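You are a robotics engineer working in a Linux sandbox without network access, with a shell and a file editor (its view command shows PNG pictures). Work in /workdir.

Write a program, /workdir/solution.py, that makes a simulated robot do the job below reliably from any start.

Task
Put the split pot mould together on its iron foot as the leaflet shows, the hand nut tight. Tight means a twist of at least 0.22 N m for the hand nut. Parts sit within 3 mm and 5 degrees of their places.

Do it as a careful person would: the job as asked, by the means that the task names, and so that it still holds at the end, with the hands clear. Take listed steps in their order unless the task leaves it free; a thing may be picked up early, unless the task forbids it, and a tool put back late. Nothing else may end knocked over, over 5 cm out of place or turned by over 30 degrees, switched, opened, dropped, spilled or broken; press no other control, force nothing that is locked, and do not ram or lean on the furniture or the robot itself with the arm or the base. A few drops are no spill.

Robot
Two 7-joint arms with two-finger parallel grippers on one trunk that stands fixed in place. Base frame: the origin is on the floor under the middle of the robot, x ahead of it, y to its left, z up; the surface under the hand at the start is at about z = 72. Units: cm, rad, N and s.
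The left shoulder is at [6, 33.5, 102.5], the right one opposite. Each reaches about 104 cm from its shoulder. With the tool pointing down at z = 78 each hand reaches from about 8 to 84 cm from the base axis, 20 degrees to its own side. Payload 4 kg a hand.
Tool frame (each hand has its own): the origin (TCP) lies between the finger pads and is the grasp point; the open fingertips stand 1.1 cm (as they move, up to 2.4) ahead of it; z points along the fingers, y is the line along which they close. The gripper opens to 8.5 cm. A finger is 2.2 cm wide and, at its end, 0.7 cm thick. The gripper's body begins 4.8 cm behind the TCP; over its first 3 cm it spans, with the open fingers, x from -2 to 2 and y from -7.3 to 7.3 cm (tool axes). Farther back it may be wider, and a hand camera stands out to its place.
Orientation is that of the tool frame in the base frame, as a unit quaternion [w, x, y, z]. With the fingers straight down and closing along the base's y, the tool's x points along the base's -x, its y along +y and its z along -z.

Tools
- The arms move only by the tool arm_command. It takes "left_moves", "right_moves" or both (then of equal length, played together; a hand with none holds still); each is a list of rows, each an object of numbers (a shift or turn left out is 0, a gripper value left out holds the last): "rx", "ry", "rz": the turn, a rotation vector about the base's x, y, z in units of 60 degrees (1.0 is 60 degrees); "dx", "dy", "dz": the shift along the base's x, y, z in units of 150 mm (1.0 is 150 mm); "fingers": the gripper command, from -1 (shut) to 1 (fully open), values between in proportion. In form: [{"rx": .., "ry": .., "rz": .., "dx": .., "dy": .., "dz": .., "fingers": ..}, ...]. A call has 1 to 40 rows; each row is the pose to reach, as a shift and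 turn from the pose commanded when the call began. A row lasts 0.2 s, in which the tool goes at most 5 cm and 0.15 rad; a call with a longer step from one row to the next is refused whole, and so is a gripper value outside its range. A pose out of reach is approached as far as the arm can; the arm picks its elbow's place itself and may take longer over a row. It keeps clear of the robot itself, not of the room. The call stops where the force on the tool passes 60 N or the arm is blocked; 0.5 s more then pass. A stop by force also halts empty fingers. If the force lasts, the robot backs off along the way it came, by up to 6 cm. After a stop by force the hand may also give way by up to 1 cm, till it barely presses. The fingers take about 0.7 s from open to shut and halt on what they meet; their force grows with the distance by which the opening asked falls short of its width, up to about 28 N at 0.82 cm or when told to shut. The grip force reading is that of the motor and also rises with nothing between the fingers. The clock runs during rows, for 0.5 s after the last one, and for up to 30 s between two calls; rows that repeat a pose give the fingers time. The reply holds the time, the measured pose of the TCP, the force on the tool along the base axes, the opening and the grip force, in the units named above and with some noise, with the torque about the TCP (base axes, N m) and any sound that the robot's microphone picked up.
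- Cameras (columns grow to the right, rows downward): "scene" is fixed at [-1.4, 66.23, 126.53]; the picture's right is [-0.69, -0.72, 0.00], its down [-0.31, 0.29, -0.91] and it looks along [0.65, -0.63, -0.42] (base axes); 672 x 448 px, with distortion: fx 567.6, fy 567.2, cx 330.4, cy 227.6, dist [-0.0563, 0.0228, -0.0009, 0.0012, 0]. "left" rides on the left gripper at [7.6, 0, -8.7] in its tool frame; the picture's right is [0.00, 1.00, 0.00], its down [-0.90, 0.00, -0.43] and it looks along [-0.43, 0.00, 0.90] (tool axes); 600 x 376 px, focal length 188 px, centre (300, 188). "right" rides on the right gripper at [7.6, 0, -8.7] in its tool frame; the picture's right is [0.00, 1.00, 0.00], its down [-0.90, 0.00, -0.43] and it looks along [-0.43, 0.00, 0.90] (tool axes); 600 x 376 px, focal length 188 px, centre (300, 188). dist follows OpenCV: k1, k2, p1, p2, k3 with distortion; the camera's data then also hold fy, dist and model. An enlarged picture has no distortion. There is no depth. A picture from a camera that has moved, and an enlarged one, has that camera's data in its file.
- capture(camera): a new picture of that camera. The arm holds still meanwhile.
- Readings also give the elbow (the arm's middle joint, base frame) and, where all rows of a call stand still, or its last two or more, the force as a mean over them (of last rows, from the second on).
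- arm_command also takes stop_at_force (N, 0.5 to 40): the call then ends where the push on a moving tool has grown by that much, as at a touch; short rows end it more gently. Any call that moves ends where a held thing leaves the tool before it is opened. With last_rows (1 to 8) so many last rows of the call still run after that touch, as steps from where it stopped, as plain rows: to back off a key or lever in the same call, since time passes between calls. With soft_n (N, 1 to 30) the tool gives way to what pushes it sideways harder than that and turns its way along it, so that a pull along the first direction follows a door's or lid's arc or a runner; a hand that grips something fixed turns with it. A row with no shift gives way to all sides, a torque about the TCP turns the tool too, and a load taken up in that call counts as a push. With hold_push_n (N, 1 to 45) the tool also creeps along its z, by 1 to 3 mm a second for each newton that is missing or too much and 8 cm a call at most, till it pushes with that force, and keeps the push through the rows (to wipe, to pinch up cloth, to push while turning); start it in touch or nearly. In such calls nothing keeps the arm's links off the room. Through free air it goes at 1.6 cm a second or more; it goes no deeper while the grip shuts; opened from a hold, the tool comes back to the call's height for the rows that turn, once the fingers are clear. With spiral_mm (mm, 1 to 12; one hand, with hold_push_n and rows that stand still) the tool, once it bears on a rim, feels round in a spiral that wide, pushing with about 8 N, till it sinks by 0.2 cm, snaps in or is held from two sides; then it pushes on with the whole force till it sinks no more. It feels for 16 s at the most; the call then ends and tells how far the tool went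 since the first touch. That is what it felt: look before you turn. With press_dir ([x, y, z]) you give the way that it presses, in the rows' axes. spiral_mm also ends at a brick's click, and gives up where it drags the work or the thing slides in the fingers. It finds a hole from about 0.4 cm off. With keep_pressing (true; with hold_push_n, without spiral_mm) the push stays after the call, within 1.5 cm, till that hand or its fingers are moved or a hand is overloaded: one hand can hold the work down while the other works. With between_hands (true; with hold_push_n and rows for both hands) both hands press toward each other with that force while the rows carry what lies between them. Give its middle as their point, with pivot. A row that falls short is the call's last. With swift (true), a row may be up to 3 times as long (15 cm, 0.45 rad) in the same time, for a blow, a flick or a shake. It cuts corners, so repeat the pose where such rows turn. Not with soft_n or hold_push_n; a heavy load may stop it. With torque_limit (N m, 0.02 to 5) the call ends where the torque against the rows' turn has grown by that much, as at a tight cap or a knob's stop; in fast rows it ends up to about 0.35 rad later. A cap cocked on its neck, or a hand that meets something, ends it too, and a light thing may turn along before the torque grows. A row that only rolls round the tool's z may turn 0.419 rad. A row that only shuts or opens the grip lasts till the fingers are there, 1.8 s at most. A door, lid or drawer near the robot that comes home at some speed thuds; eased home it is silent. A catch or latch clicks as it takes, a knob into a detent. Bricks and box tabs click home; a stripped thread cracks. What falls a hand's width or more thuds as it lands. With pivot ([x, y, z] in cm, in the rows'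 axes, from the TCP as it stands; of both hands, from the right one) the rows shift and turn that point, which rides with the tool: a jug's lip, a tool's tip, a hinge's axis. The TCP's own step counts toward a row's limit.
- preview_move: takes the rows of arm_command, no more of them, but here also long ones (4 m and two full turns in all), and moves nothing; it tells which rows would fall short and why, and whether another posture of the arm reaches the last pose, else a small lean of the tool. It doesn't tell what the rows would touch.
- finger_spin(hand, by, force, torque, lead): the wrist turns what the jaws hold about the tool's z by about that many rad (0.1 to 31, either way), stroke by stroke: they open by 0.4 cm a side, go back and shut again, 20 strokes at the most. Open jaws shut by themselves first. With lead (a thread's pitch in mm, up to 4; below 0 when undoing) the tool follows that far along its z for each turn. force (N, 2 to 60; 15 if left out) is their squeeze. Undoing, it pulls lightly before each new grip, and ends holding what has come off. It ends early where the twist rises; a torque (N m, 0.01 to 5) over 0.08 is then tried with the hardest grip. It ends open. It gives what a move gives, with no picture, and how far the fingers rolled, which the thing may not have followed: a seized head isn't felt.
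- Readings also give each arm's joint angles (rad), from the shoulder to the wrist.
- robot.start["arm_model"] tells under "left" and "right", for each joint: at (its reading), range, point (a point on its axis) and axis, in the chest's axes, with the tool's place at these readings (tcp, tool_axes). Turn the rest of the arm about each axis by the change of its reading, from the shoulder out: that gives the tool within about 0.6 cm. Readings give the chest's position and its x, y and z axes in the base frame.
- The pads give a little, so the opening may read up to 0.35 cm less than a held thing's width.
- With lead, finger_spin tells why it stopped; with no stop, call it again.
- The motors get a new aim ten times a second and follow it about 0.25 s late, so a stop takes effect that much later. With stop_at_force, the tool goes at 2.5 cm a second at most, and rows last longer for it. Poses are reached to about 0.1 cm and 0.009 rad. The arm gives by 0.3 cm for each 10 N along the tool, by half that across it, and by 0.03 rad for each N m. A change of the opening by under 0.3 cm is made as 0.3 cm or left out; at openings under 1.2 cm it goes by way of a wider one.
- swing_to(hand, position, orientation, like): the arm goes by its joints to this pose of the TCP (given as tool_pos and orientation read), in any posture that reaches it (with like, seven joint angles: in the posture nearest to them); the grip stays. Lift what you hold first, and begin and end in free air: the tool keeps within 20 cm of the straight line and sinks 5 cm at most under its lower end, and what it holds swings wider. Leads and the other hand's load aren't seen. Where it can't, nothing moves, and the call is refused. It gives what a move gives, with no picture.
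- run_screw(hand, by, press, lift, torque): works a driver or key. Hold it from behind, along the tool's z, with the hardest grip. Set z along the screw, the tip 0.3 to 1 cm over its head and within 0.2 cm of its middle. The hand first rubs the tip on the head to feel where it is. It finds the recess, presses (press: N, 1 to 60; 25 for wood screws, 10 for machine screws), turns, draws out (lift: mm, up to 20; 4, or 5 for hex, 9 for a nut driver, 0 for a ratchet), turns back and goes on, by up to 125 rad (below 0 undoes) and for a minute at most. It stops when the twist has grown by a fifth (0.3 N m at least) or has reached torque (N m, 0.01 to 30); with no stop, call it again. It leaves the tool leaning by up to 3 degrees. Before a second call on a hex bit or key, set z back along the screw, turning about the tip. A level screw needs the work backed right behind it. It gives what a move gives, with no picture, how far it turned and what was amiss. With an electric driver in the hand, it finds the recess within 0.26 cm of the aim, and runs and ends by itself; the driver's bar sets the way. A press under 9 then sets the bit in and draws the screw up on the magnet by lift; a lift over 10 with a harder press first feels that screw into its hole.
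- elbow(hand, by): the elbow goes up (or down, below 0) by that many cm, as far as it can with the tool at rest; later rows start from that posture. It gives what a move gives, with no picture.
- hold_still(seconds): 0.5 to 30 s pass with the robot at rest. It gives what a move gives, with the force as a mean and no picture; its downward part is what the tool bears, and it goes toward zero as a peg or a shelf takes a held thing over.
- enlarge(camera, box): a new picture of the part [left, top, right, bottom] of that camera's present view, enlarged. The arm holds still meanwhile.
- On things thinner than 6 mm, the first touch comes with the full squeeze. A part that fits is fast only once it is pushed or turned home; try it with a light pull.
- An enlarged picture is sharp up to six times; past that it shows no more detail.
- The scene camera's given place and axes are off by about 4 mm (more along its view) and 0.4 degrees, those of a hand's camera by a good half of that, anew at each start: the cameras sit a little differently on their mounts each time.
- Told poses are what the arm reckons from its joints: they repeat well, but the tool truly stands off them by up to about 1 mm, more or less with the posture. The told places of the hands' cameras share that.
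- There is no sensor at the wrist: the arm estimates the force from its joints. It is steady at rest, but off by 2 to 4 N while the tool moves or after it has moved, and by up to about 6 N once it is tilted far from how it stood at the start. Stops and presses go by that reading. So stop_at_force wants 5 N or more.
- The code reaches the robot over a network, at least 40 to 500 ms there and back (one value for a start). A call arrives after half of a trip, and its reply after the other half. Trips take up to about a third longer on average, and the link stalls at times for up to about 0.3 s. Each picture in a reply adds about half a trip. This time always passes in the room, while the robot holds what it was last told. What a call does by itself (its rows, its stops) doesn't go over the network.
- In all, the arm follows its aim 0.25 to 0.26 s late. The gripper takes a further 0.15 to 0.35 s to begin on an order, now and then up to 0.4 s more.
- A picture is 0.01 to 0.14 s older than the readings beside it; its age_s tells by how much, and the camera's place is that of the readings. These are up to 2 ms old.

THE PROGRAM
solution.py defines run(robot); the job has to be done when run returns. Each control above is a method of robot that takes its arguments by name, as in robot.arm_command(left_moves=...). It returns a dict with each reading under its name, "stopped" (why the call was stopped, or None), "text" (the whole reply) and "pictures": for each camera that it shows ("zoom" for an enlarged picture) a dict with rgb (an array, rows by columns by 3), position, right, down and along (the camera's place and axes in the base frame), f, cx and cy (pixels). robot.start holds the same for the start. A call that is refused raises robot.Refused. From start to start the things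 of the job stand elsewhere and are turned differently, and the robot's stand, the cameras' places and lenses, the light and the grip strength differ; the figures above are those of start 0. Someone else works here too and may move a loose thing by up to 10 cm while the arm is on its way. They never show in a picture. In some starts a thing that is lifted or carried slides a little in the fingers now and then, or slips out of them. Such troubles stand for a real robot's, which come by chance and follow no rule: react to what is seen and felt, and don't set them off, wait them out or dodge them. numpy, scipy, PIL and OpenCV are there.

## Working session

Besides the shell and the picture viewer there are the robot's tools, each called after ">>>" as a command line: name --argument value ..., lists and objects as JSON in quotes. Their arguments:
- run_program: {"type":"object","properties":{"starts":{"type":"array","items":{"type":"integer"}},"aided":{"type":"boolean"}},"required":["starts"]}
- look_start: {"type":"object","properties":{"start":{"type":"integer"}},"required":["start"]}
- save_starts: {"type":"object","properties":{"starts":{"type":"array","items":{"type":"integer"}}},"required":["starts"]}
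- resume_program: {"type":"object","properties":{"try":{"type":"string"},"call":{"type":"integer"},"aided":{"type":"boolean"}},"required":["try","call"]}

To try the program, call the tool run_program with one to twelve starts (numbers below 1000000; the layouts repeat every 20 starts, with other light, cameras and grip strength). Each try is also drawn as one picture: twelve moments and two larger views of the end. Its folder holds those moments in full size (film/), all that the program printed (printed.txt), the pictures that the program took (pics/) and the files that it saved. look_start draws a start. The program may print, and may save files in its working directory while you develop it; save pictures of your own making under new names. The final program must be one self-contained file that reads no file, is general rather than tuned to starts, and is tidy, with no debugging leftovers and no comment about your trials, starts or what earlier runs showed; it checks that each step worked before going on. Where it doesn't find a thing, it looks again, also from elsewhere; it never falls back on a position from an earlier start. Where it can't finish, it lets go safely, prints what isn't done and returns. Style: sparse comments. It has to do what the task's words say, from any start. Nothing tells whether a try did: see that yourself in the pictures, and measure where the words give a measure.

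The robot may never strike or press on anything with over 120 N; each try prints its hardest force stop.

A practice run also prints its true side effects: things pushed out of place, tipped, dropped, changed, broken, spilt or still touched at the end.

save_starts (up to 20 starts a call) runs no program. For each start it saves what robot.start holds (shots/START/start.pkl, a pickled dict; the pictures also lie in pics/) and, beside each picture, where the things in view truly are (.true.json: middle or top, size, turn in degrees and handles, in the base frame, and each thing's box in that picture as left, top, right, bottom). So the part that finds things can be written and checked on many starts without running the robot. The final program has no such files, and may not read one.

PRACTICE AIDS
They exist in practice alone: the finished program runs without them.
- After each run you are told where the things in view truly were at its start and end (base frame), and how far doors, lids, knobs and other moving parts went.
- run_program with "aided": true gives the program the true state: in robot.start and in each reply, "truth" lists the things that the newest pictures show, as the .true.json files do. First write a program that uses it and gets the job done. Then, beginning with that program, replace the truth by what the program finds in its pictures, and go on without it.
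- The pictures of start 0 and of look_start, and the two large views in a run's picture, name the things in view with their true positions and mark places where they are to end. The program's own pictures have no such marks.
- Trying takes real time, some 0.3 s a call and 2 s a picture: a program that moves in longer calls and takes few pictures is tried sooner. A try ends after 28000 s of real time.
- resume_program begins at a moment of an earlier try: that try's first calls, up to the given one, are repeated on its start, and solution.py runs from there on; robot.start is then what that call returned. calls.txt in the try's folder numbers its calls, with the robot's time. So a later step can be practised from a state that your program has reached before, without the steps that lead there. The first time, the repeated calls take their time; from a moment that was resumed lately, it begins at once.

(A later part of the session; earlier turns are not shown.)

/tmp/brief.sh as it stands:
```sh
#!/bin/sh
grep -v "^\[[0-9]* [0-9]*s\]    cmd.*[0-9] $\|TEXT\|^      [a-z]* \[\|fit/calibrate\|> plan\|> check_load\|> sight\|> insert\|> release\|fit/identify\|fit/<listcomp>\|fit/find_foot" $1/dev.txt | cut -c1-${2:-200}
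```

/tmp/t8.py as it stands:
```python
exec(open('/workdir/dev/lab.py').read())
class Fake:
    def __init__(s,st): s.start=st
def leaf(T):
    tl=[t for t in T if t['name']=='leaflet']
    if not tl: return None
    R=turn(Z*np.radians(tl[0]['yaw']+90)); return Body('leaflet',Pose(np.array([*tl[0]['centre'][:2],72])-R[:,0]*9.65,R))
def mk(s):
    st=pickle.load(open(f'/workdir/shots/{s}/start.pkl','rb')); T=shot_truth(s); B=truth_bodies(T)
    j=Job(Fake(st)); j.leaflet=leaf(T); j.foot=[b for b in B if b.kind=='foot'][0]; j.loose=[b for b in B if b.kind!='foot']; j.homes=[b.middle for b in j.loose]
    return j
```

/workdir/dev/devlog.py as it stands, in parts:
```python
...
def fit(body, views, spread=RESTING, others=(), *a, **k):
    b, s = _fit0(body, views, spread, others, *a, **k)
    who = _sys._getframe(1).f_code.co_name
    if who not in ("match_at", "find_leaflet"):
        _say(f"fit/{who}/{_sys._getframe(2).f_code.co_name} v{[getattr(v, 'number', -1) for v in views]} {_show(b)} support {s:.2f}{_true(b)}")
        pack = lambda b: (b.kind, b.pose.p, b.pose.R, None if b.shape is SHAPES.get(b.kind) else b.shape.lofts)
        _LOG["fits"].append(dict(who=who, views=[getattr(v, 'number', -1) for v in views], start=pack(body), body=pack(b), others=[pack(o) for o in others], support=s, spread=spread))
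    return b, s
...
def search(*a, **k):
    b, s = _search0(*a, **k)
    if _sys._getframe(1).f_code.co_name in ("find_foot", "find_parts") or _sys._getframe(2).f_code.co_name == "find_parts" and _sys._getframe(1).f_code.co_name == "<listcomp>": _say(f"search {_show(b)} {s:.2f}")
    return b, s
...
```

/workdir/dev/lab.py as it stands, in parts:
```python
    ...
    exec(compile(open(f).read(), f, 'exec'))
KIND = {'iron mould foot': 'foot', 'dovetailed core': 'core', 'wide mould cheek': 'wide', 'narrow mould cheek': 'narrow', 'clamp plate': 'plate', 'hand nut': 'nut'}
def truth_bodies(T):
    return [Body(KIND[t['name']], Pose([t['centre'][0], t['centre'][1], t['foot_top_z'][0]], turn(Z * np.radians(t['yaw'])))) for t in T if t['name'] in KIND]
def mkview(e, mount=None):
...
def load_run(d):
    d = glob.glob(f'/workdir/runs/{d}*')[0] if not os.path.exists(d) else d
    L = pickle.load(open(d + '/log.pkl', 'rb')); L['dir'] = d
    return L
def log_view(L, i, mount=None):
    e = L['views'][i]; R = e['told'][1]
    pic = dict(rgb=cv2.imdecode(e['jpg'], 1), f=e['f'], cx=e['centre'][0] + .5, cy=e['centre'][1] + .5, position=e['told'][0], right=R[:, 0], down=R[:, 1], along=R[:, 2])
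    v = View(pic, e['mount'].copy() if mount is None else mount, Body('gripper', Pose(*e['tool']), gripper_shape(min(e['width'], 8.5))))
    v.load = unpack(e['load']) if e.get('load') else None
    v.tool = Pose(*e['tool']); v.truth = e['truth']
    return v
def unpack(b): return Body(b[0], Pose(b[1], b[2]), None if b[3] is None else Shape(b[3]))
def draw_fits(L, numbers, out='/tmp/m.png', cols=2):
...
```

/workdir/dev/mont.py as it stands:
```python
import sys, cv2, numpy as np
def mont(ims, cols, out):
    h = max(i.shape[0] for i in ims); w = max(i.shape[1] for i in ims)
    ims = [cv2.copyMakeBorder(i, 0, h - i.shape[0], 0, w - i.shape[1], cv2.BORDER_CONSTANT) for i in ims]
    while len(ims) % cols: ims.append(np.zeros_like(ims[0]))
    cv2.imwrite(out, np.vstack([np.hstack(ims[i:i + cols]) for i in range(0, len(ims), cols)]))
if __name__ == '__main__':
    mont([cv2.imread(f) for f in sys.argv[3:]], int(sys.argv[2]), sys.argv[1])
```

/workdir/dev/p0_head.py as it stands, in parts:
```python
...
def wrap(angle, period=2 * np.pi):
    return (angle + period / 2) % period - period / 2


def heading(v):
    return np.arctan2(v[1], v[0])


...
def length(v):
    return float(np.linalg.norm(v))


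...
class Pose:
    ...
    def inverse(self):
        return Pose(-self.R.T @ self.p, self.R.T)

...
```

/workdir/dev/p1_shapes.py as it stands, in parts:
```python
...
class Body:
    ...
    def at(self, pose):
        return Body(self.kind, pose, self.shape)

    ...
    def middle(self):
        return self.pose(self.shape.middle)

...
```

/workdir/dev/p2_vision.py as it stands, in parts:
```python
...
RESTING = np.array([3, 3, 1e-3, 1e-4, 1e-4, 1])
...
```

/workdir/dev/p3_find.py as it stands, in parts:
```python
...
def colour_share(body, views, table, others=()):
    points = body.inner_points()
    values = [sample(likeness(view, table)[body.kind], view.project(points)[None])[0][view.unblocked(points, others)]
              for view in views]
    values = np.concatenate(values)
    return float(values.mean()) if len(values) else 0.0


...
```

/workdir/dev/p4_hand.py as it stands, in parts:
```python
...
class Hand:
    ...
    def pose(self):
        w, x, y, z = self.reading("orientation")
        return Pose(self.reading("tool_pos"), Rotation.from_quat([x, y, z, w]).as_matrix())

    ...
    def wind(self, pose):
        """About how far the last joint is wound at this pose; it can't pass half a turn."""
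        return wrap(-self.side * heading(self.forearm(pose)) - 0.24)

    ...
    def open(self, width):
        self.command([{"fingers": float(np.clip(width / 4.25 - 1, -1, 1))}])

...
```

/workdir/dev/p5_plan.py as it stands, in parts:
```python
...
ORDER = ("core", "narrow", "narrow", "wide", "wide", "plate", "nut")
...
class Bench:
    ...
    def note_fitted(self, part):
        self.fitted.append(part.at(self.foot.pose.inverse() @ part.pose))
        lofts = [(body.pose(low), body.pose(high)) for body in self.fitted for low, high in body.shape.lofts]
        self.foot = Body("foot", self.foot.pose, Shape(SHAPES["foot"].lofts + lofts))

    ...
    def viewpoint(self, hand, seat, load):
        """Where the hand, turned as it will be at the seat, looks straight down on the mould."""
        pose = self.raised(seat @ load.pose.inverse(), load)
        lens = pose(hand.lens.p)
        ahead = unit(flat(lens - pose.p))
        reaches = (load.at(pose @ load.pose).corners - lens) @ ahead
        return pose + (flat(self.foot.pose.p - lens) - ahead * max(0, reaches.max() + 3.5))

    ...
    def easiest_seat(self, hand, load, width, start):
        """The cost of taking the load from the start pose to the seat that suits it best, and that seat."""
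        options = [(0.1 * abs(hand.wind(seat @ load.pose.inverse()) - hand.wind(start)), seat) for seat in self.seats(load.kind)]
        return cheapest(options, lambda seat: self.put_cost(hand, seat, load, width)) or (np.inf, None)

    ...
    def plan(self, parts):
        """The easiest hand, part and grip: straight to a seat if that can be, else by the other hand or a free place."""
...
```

```bash
cd /workdir && /tmp/brief.sh runs/017_start4 190 | grep -v "search\|genexpr" | sed -n 8,60p
```

```text
[25 58s] fit/measure/pick v[10] core [32.52 -6.73 71.95] yaw 29.6 lean 0.1 support 0.95 | true [32.4, -6.7] z[72.0, 79.0] yaw 30.0 tilt 0
[25 58s] > grasp right
[32 69s] fit/check_load/g v[11] core [32.53 -6.71 84.79] yaw 29.6 lean 0.1 support 0.95 | true [32.4, -6.7] z[84.8, 91.8] yaw 30.0 tilt 0
[32 69s] < check_load cpu 0.1 load [0.014, 0.028, 6.545] axis [-0.003, -0.001, -1.0] x [-0.002, 1.0, -0.001]
[32 69s] SABOTAGE core
[34 72s]    cmd1 r  [32.53 -6.71 87.9 ] F [ 0.5  0.3 -1.1] M [-0.41  0.11  0.16] w 8.51 j7 0.384  heard=thud
[35 75s] TROUBLE in add dropped on purpose
[35 75s] > survey
[45 97s] sighting core [45.59 -2.7  73.56] yaw 68.0 lean 0.0 0.00
[45 97s] sighting core [ 65.35 -10.09  74.36] yaw 126.1 lean 90.0 0.13
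[45 97s] sighting core [38.79 51.07 74.36] yaw 28.8 lean 90.0 0.13
[45 97s] sighting core [ 65.22 -10.19  74.36] yaw 121.0 lean 90.0 0.14
[45 97s] sighting core [43.17 33.74 74.36] yaw 13.1 lean 90.0 0.13
[45 97s] sighting core [65.86 -5.97 74.36] yaw -147.9 lean 90.0 0.11
[45 97s] sighting core [38.69 53.76 71.96] yaw 85.7 lean 0.0 0.12
[45 97s] > inspect
[53 124s] < inspect cpu 15.1 suspect core [ 65.22 -10.19  74.36] yaw 121.0 lean 90.0 -> core [ 67.47 -10.73  74.4 ] yaw -9.5 lean 89.9 up [ 0.83 -0.56  0.  ] | true [13.8, -12.4] z[4.6, 9.4]
[53 124s] < survey cpu 27.5 leaflet [65.85 20.62 72.  ] yaw 0.8 lean 0.0
[53 124s] > add core
[53 124s] < plan cpu 0.6 right core [ 67.47 -10.73  74.4 ] yaw -9.5 lean 89.9 top False centre [0.  0.  1.5] z [-0.83  0.5   0.26] y [0.51 0.86 0.  ] tilt 0.27 wind 1.08 slack 9.4
[54 145s] > calibrate left
[66 167s] < calibrate cpu 0.8 mount [-0.114, -0.071, -0.267] [-4.6, 0.3, -0.4] table 71.90
[66 167s] < plan cpu 0.2 right core [ 67.47 -10.73  74.35] yaw -9.5 lean 89.9 top False centre [0.  0.  1.5] z [-0.83  0.5   0.26] y [0.51 0.86 0.  ] tilt 0.27 wind 1.08 slack 9.4
[69 178s] fit/measure/pick v[26] core [ 66.08 -10.48  74.17] yaw -10.5 lean 89.4 support 0.60 | true [13.8, -12.4] z[4.6, 9.4] yaw 133.0 tilt 90
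[69 178s] > grasp right
[72 183s]    cmd11 r {'stop_at_force': 8} [66.45 -9.73 77.13] F [-0.4  0.6  4.7] M [-0.02 -0.14 -0.02] w 6.4 j7 1.344 STOP stopped in row 9 (right hand): the force on the tool changed by as 
[72 183s] TROUBLE in grasp the fingers met something beside the core
[72 183s] TROUBLE in add the fingers met something beside the core
[72 183s] > survey
[82 207s] sighting core [45.55 -2.8  73.5 ] yaw 67.9 lean 0.0 0.00
[82 207s] sighting core [ 64.78 -14.16  74.3 ] yaw 147.5 lean 90.0 0.12
[82 207s] sighting core [38.94 50.94 74.3 ] yaw -42.5 lean 90.0 0.12
[82 207s] sighting core [ 65.27 -10.21  74.3 ] yaw 100.0 lean 90.0 0.15
[82 207s] sighting core [42.93 40.53 74.37] yaw -0.8 lean 90.0 0.14
[82 207s] sighting core [39.98 50.21 74.37] yaw -0.4 lean 90.0 0.13
[82 207s] sighting core [ 62.19 -27.41  74.3 ] yaw -40.1 lean 90.0 0.15
[82 207s] > inspect
[90 233s] < inspect cpu 14.9 suspect core [ 62.19 -27.41  74.3 ] yaw -40.1 lean 90.0 -> None
[90 233s] > inspect
[99 267s] < inspect cpu 14.1 suspect core [ 65.27 -10.21  74.3 ] yaw 100.0 lean 90.0 -> core [ 66.01 -10.28  74.31] yaw 169.1 lean 82.4 up [0.09 0.99 0.13] | true [13.8, -12.4] z[4.6, 9.4] y
[99 267s] < survey cpu 40.6 leaflet [65.85 20.62 72.  ] yaw 0.8 lean 0.0
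[99 267s] > add core
[99 267s] < plan cpu 0.3 right core [ 66.01 -10.28  74.31] yaw 169.1 lean 82.4 top False centre [0.  0.  1.5] z [-0. -1. -0.] y [-1.  0.  0.] tilt 0.16 wind 0.91 slack 7.8
[101 287s] fit/measure/pick v[39] core [ 67.63 -10.75  74.4 ] yaw 169.8 lean 84.9 support 0.57 | true [13.8, -12.4] z[4.6, 9.4] yaw -24.0 tilt 90
[101 287s] > grasp right
[104 293s]    cmd10 r {'stop_at_force': 8} [68.16 -9.58 76.64] F [-1.1 -0.1  3.4] M [ 0.08 -0.08  0.25] w 6.11 j7 1.185 STOP stopped in row 10 (right hand): the force on the tool changed by 
[104 293s] TROUBLE in grasp the fingers met something beside the core
[104 293s] TROUBLE in add the fingers met something beside the core
[104 293s] > survey
[114 316s] sighting core [45.6  -2.79 73.5 ] yaw 68.5 lean 0.0 0.00
[114 316s] sighting core [ 64.71 -14.17  74.3 ] yaw 140.7 lean 90.0 0.12
[114 316s] sighting core [38.79 51.11 74.3 ] yaw 5.7 lean 90.0 0.13
[114 316s] sighting core [66.46 -3.38 74.3 ] yaw 8.7 lean 90.0 0.14
```

```bash
cd /workdir && sed -n '/^\[178 /,/^\[188 /p' runs/017_start0/dev.txt | cut -c1-420; sed -n '/^\[227 /,/^\[247 /p' runs/017_start0/dev.txt | cut -c1-260; python - <<'E'
exec(open('/workdir/dev/lab.py').read())
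L=load_run('017_start0')
draw_fits(L,[61,62,78,81],'/tmp/m.png')
E
```

```text
[178 473s] fit/check_load/g v[58] narrow [66.66  6.93 84.82] yaw -104.2 lean 0.2 support 0.96 | true [66.5, 6.9] z[84.8, 91.8] yaw -104.0 tilt 0
[178 473s] < check_load cpu 0.1 load [-0.038, -0.024, 6.717] axis [0.011, -0.0, -1.0] x [1.0, 0.005, 0.011]
[178 473s] > sight left
[179 478s]    cmd20 l  [38.31  1.57 91.52] F [ 0.5  1.2 -0.5] M [-0.25  0.14 -0.07] w 3.6 j7 -0.895 
[180 478s] fit/measure/sight v[59] foot [45.87  2.58 72.01] yaw -173.9 lean 0.3 support 0.88 | true [45.7, 2.6] z[72.0, 83.6] yaw 6.0 tilt 0
[181 478s] fit/measure/sight v[60] core [45.82  2.56 73.74] yaw -83.6 lean 0.1 support 0.86 | true [45.7, 2.6] z[73.6, 80.6] yaw -84.0 tilt 0
[181 478s] < sight cpu 0.7 seat [49.212, 2.947, 73.604] 6.43
[181 478s] > insert left
[182 481s]    cmd5 l  [49.47  2.9  91.09] F [-1.3  0.2  0. ] M [-0.18 -0.15 -0.12] w 3.6 j7 -0.726 
[182 481s] > check_load left
[183 481s] fit/check_load/g v[61] narrow [49.3   2.91 83.96] yaw 6.7 lean 2.5 support 0.96 | true [49.4, 2.9] z[83.9, 91.1] yaw 7.0 tilt 3
[183 481s] < check_load cpu 0.1 load [-0.328, -0.001, 7.12] axis [0.065, -0.005, -0.998] x [0.998, -0.001, 0.065]
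[184 489s]    cmd38 l {'stop_at_force': 7} [49.51  2.86 81.92] F [ 0.4  1.2 -0.1] M [-0.23 -0.08 -0.14] w 3.6 j7 -0.77 STOP stopped in row 35 (left hand): the force on the tool changed by as much as was asked; the commanded pose now l
[185 507s]    cmd2 l {'spiral_mm': 4, 'hold_push_n': 10, 'press_dir': [0, 0, -1]} [49.52  2.53 80.59] F [ 3.7 -3.4  6.9] M [-0.17 -0.02 -0.08] w 3.6 j7 -0.78  the left tool went since the first touch=[-0.05, -0.33, -0.16]
[185 507s]      TEXT ["left joints allow a turn about the tool's z of: [4.712, -3.142]", 'the left tool went since the first touch: [-0.05, -0.33, -0.16]']
[185 507s] < insert cpu 0.1 True left -0.14
[185 507s] > release left
[186 509s]    cmd1 l  [49.51  2.6  80.57] F [ 0.3 -0.2  0.3] M [-0.08 -0.01 -0.12] w 4.52 j7 -0.778 
[187 511s]    cmd6 l  [49.3   2.86 87.37] F [-0.8  0.2  0.4] M [-0.22 -0.04 -0.1 ] w 4.52 j7 -0.771 
[188 511s] fit/confirm/add v[62] narrow [49.05  2.73 73.81] yaw 2.5 lean 0.4 support 0.34 | true [49.7, 2.6] z[73.6, 80.6] yaw 7.0 tilt 0
[227 602s] fit/measure/pick v[77] wide [58.7   4.44 72.07] yaw 173.5 lean 0.1 support 0.98 | true [58.6, 4.4] z[72.0, 79.0] yaw 174.0 tilt 0
[227 602s] > grasp left
[228 604s]    cmd1 l  [58.94  6.13 87.76] F [-1.1 -0.9  0.1] M [ 0.09 -0.11 -0.12] w 4.52 j7 1.011 
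[229 605s]    cmd3 l  [58.91  6.35 82.21] F [-0.1 -0.1  1. ] M [-0.1   0.15 -0.07] w 4.52 j7 1.002 
[230 607s]    cmd6 l {'stop_at_force': 8} [58.94  6.33 79.75] F [-0.7  0.1  0.1] M [-0.05 -0.12 -0.03] w 4.52 j7 0.995 
[231 609s]    cmd1 l  [58.95  6.32 79.8 ] F [-0.8 -0.1  0.3] M [-0.04 -0.09 -0.04] w 3.08 j7 0.995 
[232 610s]    cmd3 l  [58.99  6.33 80.78] F [-1.1  1.5 -0.7] M [-0.45 -0.1  -0.2 ] w 3.08 j7 0.998 
[233 613s]    cmd10 l  [58.87  6.34 92.58] F [-1.  -0.4 -0.2] M [-0.02 -0.12 -0.05] w 3.08 j7 1.038 
[233 613s] > check_load left
[234 613s] fit/check_load/g v[78] wide [58.64  4.42 84.87] yaw 174.2 lean 0.1 support 0.95 | true [58.5, 4.4] z[84.8, 91.8] yaw 174.0 tilt 0
[234 613s] < check_load cpu 0.1 load [1.973, 0.059, 7.696] axis [-0.005, -0.009, -1.0] x [0.011, 1.0, -0.009]
[234 613s] > sight left
[235 618s]    cmd20 l  [35.9   0.9  92.52] F [-0.5 -0.2 -1.2] M [ 0.   -0.01 -0.1 ] w 3.08 j7 -0.963 
[236 618s] fit/measure/sight v[79] foot [45.86  2.58 72.03] yaw -169.5 lean 0.3 support 0.82 | true [45.7, 2.6] z[72.0, 83.6] yaw 6.0 tilt 0
[237 618s] fit/measure/sight v[80] core [45.88  2.58 73.71] yaw -79.9 lean 0.3 support 0.87 | true [45.7, 2.6] z[73.6, 80.6] yaw -80.0 tilt 0
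[237 618s] < sight cpu 0.2 seat [46.45, -0.779, 73.604] -79.86
[237 618s] > insert left
[238 621s]    cmd4 l  [44.63 -1.33 92.09] F [-1.   0.9 -0.1] M [-0.26 -0.15 -0.07] w 3.0 j7 -0.874 
[238 621s] > check_load left
[239 621s] fit/check_load/g v[81] wide [46.13 -0.89 84.53] yaw -80.0 lean 5.6 support 0.50 | true [46.5, -0.9] z[84.0, 91.5] yaw -73.0 tilt 3
[240 621s] fit/check_load/g v[82] wide [46.11 -0.9  84.54] yaw -80.4 lean 5.7 support 0.49 | true [46.5, -0.8] z[84.0, 91.5] yaw -73.0 tilt 3
[240 621s] TROUBLE in check_load the wide cheek doesn't sit in the fingers as it should
[240 621s] TROUBLE in insert the wide cheek doesn't sit in the fingers as it should
[240 621s] TROUBLE in add the wide cheek doesn't sit in the fingers as it should
[240 621s] > survey
[241 628s]    cmd23 l  [ 45.78  24.3  102.61] F [-1.8  0.8 -0.1] M [-0.15 -0.33 -0.15] w 2.92 j7 2.34 
[242 630s]    cmd7 l  [ 46.01  28.06 103.97] F [ 0.7 -0.1 -1. ] M [-0.07  0.13 -0.15] w 2.92 j7 2.841 
[244 634s]    cmd12 l  [ 57.98  11.99 103.96] F [-0.6 -0.3  0.4] M [-0.1  -0.07 -0.04] w 2.84 j7 2.532 
[246 636s]    cmd17 l  [ 52.97  24.21 104.79] F [0.7 0.  0.5] M [-0.09 -0.02 -0.21] w 0.0 j7 2.295 STOP stopped in row 7 (left hand): the held thing left the tool; the commanded pose is now the measured one heard=thud
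[246 636s] TROUBLE in survey the wide cheek slipped out of the fingers
[246 636s] > survey
[247 639s]    cmd10 l  [ 46.03  28.   103.96] F [-0.3 -1.2  0.8] M [ 0.18 -0.1  -0.04] w 0.0 j7 2.824  heard=thud
```

View /tmp/m.png

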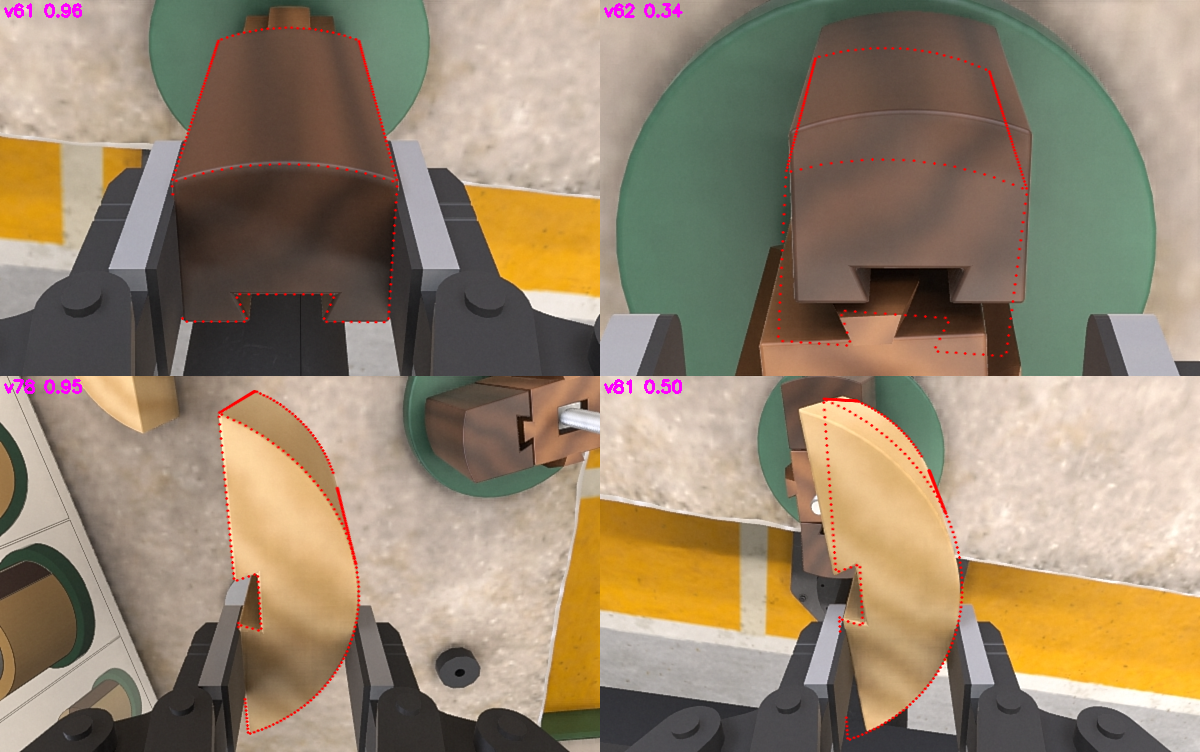

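```bash
cd /workdir && python - <<'E'
exec(open('/workdir/dev/lab.py').read())
L=load_run('017_start0')
for i in (78,79,80,81,82,83,84):
    e=L['views'][i]
    t=[t for t in e['truth'] if t['name']=='wide mould cheek' and t['foot_top_z'][0]>80]
    tool=Pose(*e['tool'])
    for t in t: print(i,'w',e['width'],'rel',tool.inverse()([*t['centre'][:2],np.mean(t['foot_top_z'])]).round(2),'yaw rel',round(np.degrees(wrap(np.radians(t['yaw'])-heading(tool.R[:,1]))),1),'tilt',t['tilt'])
draw_fits(L,[83,84],'/tmp/m.png')
print()
for d in sorted(glob.glob('/workdir/runs/01[4567]*')):
    try: L=load_run(d)
    except Exception as e: continue
    prev=None; out=[]
    for f in L['fits']:
        if f['who']=='check_load':
            a,b=f['start'],f['body']
    import re
    txt=open(d+'/dev.txt').read()
    prev=None
    for line in txt.split('\n'):
        if '> grasp' in line: prev=None
        m=re.search(r'check_load.* load (\[.*?\]) axis (\[.*?\])',line)
        k=re.search(r'fit/check_load\S* v\S* (\w+)',line)
        if k: kind=k.group(1)
        if m:
            p,a=np.array(eval(m.group(1))),np.array(eval(m.group(2)))
            if prev is not None and (length(p-prev[0])>0.25 or length(a-prev[1])>0.03): out.append(f"{kind} slid {(p-prev[0]).round(2)} {length(a-prev[1]):.2f}")
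            prev=p,a
        if 'TROUBLE in add' in line: out.append(line[line.index('add')+4:])
    print(d[-12:],out)
E
```

```text
78 w 3.08 rel [1.99 0.18 4.27] yaw rel 0.5 tilt 0
79 w 3.08 rel [1.88 0.05 4.25] yaw rel 0.8 tilt 1
80 w 3.08 rel [1.88 0.05 4.35] yaw rel 0.8 tilt 1
81 w 3.0 rel [ 1.98 -0.03  4.31] yaw rel 7.4 tilt 3
82 w 3.0 rel [ 1.99 -0.13  4.31] yaw rel 7.4 tilt 3
83 w 2.92 rel [ 2.34 -0.1   4.46] yaw rel 9.0 tilt 5
84 w 2.84 rel [ 2.52 -0.06  4.59] yaw rel 8.0 tilt 9

s/014_start0 ['the right arm was stopped on its way: stopped in row 4 (right hand): the held thing left the tool; the commanded pose is now the measured one']
s/014_start1 ["the fingers didn't close on the hand nut"]
/014_start10 []
/014_start13 []
/014_start16 []
/014_start19 ['the left arm was stopped on its way: stopped in row 5 (left hand): the held thing left the tool; the commanded pose is now the measured one']
s/014_start2 []
/014_start20 []
s/015_start4 []
s/016_start4 ['dropped on purpose']
s/016_start9 ['dropped on purpose', "the fingers didn't close on the core", 'dropped on purpose', 'dropped on purpose', 'wide slid [-0.03 -0.06  0.08] 0.04', 'the clamp plate slipped out of the fingers', 'the clamp plate slipped out of the fingers']
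s/017_start0 ['the core slipped out of the fingers', 'the fingers met something beside the core', 'dropped on purpose', 'narrow slid [-0.29  0.02  0.4 ] 0.05', "the narrow cheek isn't seen on its seat", "the wide cheek doesn't sit in the fingers as it should", "the wide cheek isn't where it was seen", "the fingers didn't close on the wide cheek", "the wide cheek isn't where it was seen", "the fingers didn't close on the wide cheek", 'neither hand can take the wide cheek', 'neither hand can take the wide cheek', "the wide cheek isn't where it was seen"]
s/017_start4 ['dropped on purpose', 'the fingers met something beside the core', 'the fingers met something beside the core', "the core isn't where it was seen", "the core isn't where it was seen", 'the fingers met something beside the core', 'the fingers met something beside the core']
```

View /tmp/m.png

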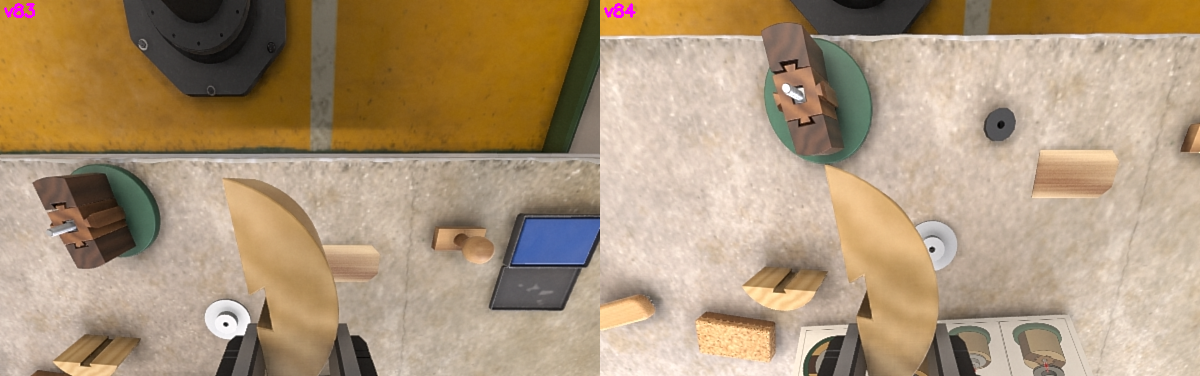

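```bash
cd /workdir && cat > /tmp/t12.py <<'E'
exec(open('/workdir/dev/lab.py').read())
for d in ('016_start4','016_start9','017_start0','017_start4'):
    L=load_run(d); groups={}
    for f in L['fits']:
        if len(f['views'])==4 and f['who'] in('identify','<listcomp>'): groups.setdefault(tuple(f['views']),[]).append(f)
    for vs,fs in groups.items():
        views=[log_view(L,i) for i in vs]
        f=max(fs,key=lambda f:f['support']); b=unpack(f['body']); others=[unpack(o) for o in f['others']]
        T=[t for t in views[-1].truth if KIND.get(t['name'])==b.kind]
        dist=min([length(np.array(t['centre'][:2])-b.middle[:2]) for t in T] or [99])
        print(d,vs[0],b.kind,f"sup {f['support']:.2f} colour {colour_share(b,views,72,others):.2f} dist {dist:.1f} lean {np.degrees(b.lean):.0f}", [round(fit(b,[v],RESTING/100,others,(0.08,))[1],2) for v in views])
E
python /tmp/t12.py
```

```text
016_start4 16 core sup 0.86 colour 0.39 dist 0.1 lean 90 [np.float64(0.97), np.float64(0.97), np.float64(0.97), np.float64(0.92)]
016_start9 16 core sup 0.82 colour 0.88 dist 0.1 lean 0 [np.float64(0.88), np.float64(0.86), np.float64(0.86), np.float64(0.83)]
016_start9 25 core sup 0.86 colour 0.57 dist 0.1 lean 0 [np.float64(0.94), np.float64(0.89), np.float64(0.86), np.float64(0.81)]
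016_start9 40 narrow sup 0.81 colour 0.75 dist 0.1 lean 90 [np.float64(0.66), np.float64(0.68), np.float64(0.98), np.float64(0.72)]
016_start9 70 wide sup 0.91 colour 0.90 dist 0.1 lean 90 [np.float64(0.87), np.float64(0.98), np.float64(0.94), np.float64(0.99)]
016_start9 99 plate sup 0.96 colour 0.98 dist 0.0 lean 0 [np.float64(0.96), np.float64(0.98), np.float64(0.95), np.float64(0.86)]
016_start9 108 plate sup 0.96 colour 0.98 dist 0.0 lean 0 [np.float64(0.96), np.float64(0.98), np.float64(0.95), np.float64(0.86)]
017_start0 15 core sup 0.89 colour 0.84 dist 0.1 lean 0 [np.float64(0.89), np.float64(0.8), np.float64(0.89), np.float64(0.9)]
017_start0 24 core sup 0.88 colour 0.44 dist 0.1 lean 0 [np.float64(0.91), np.float64(0.82), np.float64(0.85), np.float64(0.88)]
017_start0 34 core sup 0.92 colour 0.76 dist 0.0 lean 67 [np.float64(0.88), np.float64(0.91), np.float64(0.95), np.float64(0.96)]
017_start0 67 narrow sup 0.92 colour 0.51 dist 0.2 lean 1 [np.float64(0.95), np.float64(0.91), np.float64(0.88), np.float64(0.91)]
017_start0 89 wide sup 0.63 colour 0.83 dist 12.4 lean 1 [np.float64(0.71), np.float64(0.72), np.float64(0.51), np.float64(0.49)]
017_start0 106 wide sup 0.58 colour 0.81 dist 31.8 lean 81 [np.float64(0.6), np.float64(0.66), np.float64(0.53), np.float64(0.46)]
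017_start0 115 wide sup 0.61 colour 0.82 dist 31.8 lean 1 [np.float64(0.68), np.float64(0.7), np.float64(0.51), np.float64(0.44)]
017_start0 126 wide sup 0.60 colour 0.83 dist 32.0 lean 1 [np.float64(0.64), np.float64(0.62), np.float64(0.66), np.float64(0.43)]
017_start0 135 wide sup 0.58 colour 0.69 dist 32.2 lean 60 [np.float64(0.66), np.float64(0.51), np.float64(0.66), np.float64(0.47)]
017_start0 143 wide sup 0.58 colour 0.71 dist 32.2 lean 60 [np.float64(0.67), np.float64(0.52), np.float64(0.66), np.float64(0.46)]
017_start0 151 wide sup 0.58 colour 0.82 dist 31.4 lean 0 [np.float64(0.68), np.float64(0.55), np.float64(0.49), np.float64(0.54)]
017_start4 16 core sup 0.64 colour 0.12 dist 54.5 lean 90 [np.float64(0.61), np.float64(0.55), np.float64(0.74), np.float64(0.61)]
017_start4 31 core sup 0.34 colour 0.12 dist 48.8 lean 89 [np.float64(0.33), np.float64(0.37), np.float64(0.36), np.float64(0.26)]
017_start4 35 core sup 0.63 colour 0.09 dist 53.2 lean 82 [np.float64(0.7), np.float64(0.68), np.float64(0.59), np.float64(0.51)]
017_start4 44 core sup 0.32 colour 0.08 dist 50.1 lean 81 [np.float64(0.31), np.float64(0.41), np.float64(0.28), np.float64(0.31)]
017_start4 48 core sup 0.66 colour 0.12 dist 53.3 lean 82 [np.float64(0.72), np.float64(0.71), np.float64(0.61), np.float64(0.55)]
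017_start4 57 core sup 0.33 colour 0.11 dist 48.8 lean 95 [np.float64(0.34), np.float64(0.35), np.float64(0.28), np.float64(0.28)]
017_start4 61 core sup 0.67 colour 0.09 dist 53.5 lean 81 [np.float64(0.68), np.float64(0.65), np.float64(0.67), np.float64(0.59)]
017_start4 70 core sup 0.32 colour 0.12 dist 48.9 lean 81 [np.float64(0.3), np.float64(0.4), np.float64(0.33), np.float64(0.28)]
017_start4 74 core sup 0.65 colour 0.13 dist 54.6 lean 89 [np.float64(0.61), np.float64(0.58), np.float64(0.67), np.float64(0.63)]
017_start4 83 core sup 0.67 colour 0.07 dist 54.3 lean 90 [np.float64(0.61), np.float64(0.59), np.float64(0.75), np.float64(0.58)]
```

```bash
cd /workdir && cat /tmp/t9.py; cat > /tmp/t13.py <<'E'
exec(open('/tmp/t8.py').read())
EDGE={0:39,1:34,2:29,3:44,4:29,5:29,6:44,7:29,8:39,9:29,10:44,11:39,12:39,13:29,14:39,15:34,16:39,17:29,18:39,19:34}
for s in range(20):
    j=mk(s); out=[]; e=EDGE[s]
    front=min(b.middle[0] for b in j.loose+[j.foot]); j.front=front
    for kind in ORDER:
        h,p,g=j.plan([p for p in j.loose if p.kind==kind]); h.calibrated=True
        j.loose.remove(p); load=p.at(g.pose.inverse())
        c,seat=j.easiest_seat(h,load,g.width,p.pose@g.pose)
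        v=load.at(j.viewpoint(h,seat,load)@load.pose).middle
        out.append(f"{kind[:2]} {h.name[0]} {v[0]-e:4.0f} w{h.wind(seat@g.pose):4.1f}")
        j.note_fitted(Body(kind,seat))
    print(f"{s:2} front {front-e:.0f} foot {j.foot.pose.p[0]-e:2.0f}",*out,sep=' | ',flush=True)
E
python /tmp/t13.py
```

```text
exec(open('/tmp/t8.py').read())
for s in range(20):
    j=mk(s); out=[]; t0=time.time()
    for kind in ORDER:
        parts=[p for p in j.loose if p.kind==kind]
        h,p,g=j.plan(parts)
        c,seat=j.easiest_seat(h,p.at(g.pose.inverse()),g.width,p.pose@g.pose)
        out.append(f"{kind[:2]} {h.name[0]}{'' if g.from_top else ' SIDE'} t{tilt(p.pose@g.pose):.2f} {j.take_cost(h,p,g):.1f}+{c:.1f}")
        h.calibrated=True
        j.loose.remove(p); j.note_fitted(Body(kind,seat))
    print(s,*out,f'{time.time()-t0:.1f}s',sep=' | ',flush=True)
 0 front 7 foot  7 | co r   -1 w-0.9 | na r   -1 w-0.9 | na l   -1 w-1.0 | wi l   -1 w-1.1 | wi r   -5 w-0.8 | pl l    7 w 0.7 | nu l   12 w 1.5
 1 front 9 foot 10 | co r    3 w-1.2 | na r    8 w 0.4 | na r    8 w 0.3 | wi r    8 w 0.3 | wi l   13 w 0.8 | pl l    4 w-0.5 | nu l   18 w 1.9
 2 front 6 foot 19 | co r   11 w-1.3 | na r   16 w 0.3 | na r   16 w 0.3 | wi l   21 w 1.0 | wi l   16 w-2.1 | pl l   22 w 1.2 | nu l   24 w 1.5
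 3 front 7 foot 11 | co r    4 w-1.1 | na r    8 w 0.5 | na r    9 w 0.7 | wi l   13 w 1.0 | wi l   13 w 1.0 | pl l   17 w 1.7 | nu l   13 w 0.9
 4 front 3 foot 16 | co r   15 w 0.5 | na r    9 w-1.1 | na r    9 w-1.2 | wi r    9 w-1.2 | wi l    7 w-0.8 | pl l   13 w 0.1 | nu l    9 w-0.7
 5 front 4 foot 17 | co r    9 w-1.0 | na r   10 w-1.0 | na r   24 w 2.1 | wi l    9 w-0.8 | wi l    7 w-0.9 | pl l   17 w 0.7 | nu l   19 w 1.0
 6 front 5 foot 19 | co r   14 w-0.0 | na l   13 w 0.1 | na r   15 w-1.8 | wi l   13 w 0.1 | wi l   13 w 0.2 | pl l   22 w 1.4 | nu l   21 w 1.1
 7 front 4 foot 26 | co r   26 w 0.9 | na r   26 w 1.0 | na r   26 w-2.3 | wi l   26 w 0.6 | wi l   26 w 0.6 | pl l   19 w-0.5 | nu r   31 w 1.7
 8 front 6 foot 10 | co r    7 w 0.3 | na r    7 w 0.3 | na r    7 w 0.4 | wi r    7 w 0.3 | wi l    6 w-2.1 | pl l   13 w 1.2 | nu l    2 w-0.7
 9 front 5 foot 20 | co r   14 w-0.0 | na r   14 w-0.0 | na r   14 w-0.0 | wi r   13 w 0.0 | wi l   27 w 1.5 | pl l   27 w 1.6 | nu l   22 w 0.8
10 front 6 foot 20 | co l   20 w 1.0 | na l   20 w 0.9 | na r   19 w 0.8 | wi l   20 w 1.0 | wi l   19 w-2.2 | pl l   23 w 1.4 | nu l   14 w-1.5
11 front 4 foot 18 | co r   10 w-0.8 | na r   17 w 0.8 | na l   19 w 0.8 | wi l   19 w 0.8 | wi l   19 w 1.1 | pl l   10 w-0.9 | nu r   11 w-0.4
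12 front 4 foot 16 | co r    9 w-0.9 | na r   15 w 0.7 | na r   15 w 0.6 | wi r   15 w 0.8 | wi l   18 w 0.7 | pl l   16 w 0.6 | nu r    9 w-1.0
13 front 8 foot  9 | co r    1 w-1.0 | na r    1 w-0.9 | na r    1 w-1.0 | wi l    1 w-1.1 | wi l   -1 w-1.1 | pl l    9 w 0.6 | nu l    1 w-1.3
14 front 5 foot 19 | co r   12 w-0.8 | na r   12 w-0.8 | na r   12 w-0.7 | wi l   11 w-0.9 | wi l   28 w 2.1 | pl l   13 w-0.3 | nu l   25 w 1.5
15 front 6 foot 18 | co r   10 w-0.8 | na r   10 w-0.8 | na r   25 w 2.3 | wi r    9 w-0.7 | wi l   27 w 2.2 | pl l   11 w-1.4 | nu r   10 w-0.6
16 front 5 foot  5 | co l   -2 w-1.2 | na l   -2 w-1.1 | na l   -2 w-1.2 | wi l   -3 w-1.1 | wi l   13 w 2.0 | pl l   -1 w-1.5 | nu l    7 w 0.9
17 front 5 foot 20 | co r   13 w-0.8 | na r   13 w-0.8 | na r   13 w-0.9 | wi r   11 w-0.7 | wi l   11 w-0.9 | pl l   20 w 0.7 | nu l   13 w-0.6
18 front 4 foot  8 | co l    6 w 0.2 | na r    0 w-0.5 | na r    1 w-0.5 | wi l   -1 w-1.3 | wi l   17 w 1.8 | pl l   14 w 1.6 | nu l    2 w-0.3
19 front 7 foot 13 | co l    8 w-1.8 | na l    8 w-1.9 | na r    8 w-0.1 | wi l   18 w 1.4 | wi l   19 w 1.3 | pl l   17 w 1.2 | nu l    7 w-0.1
```

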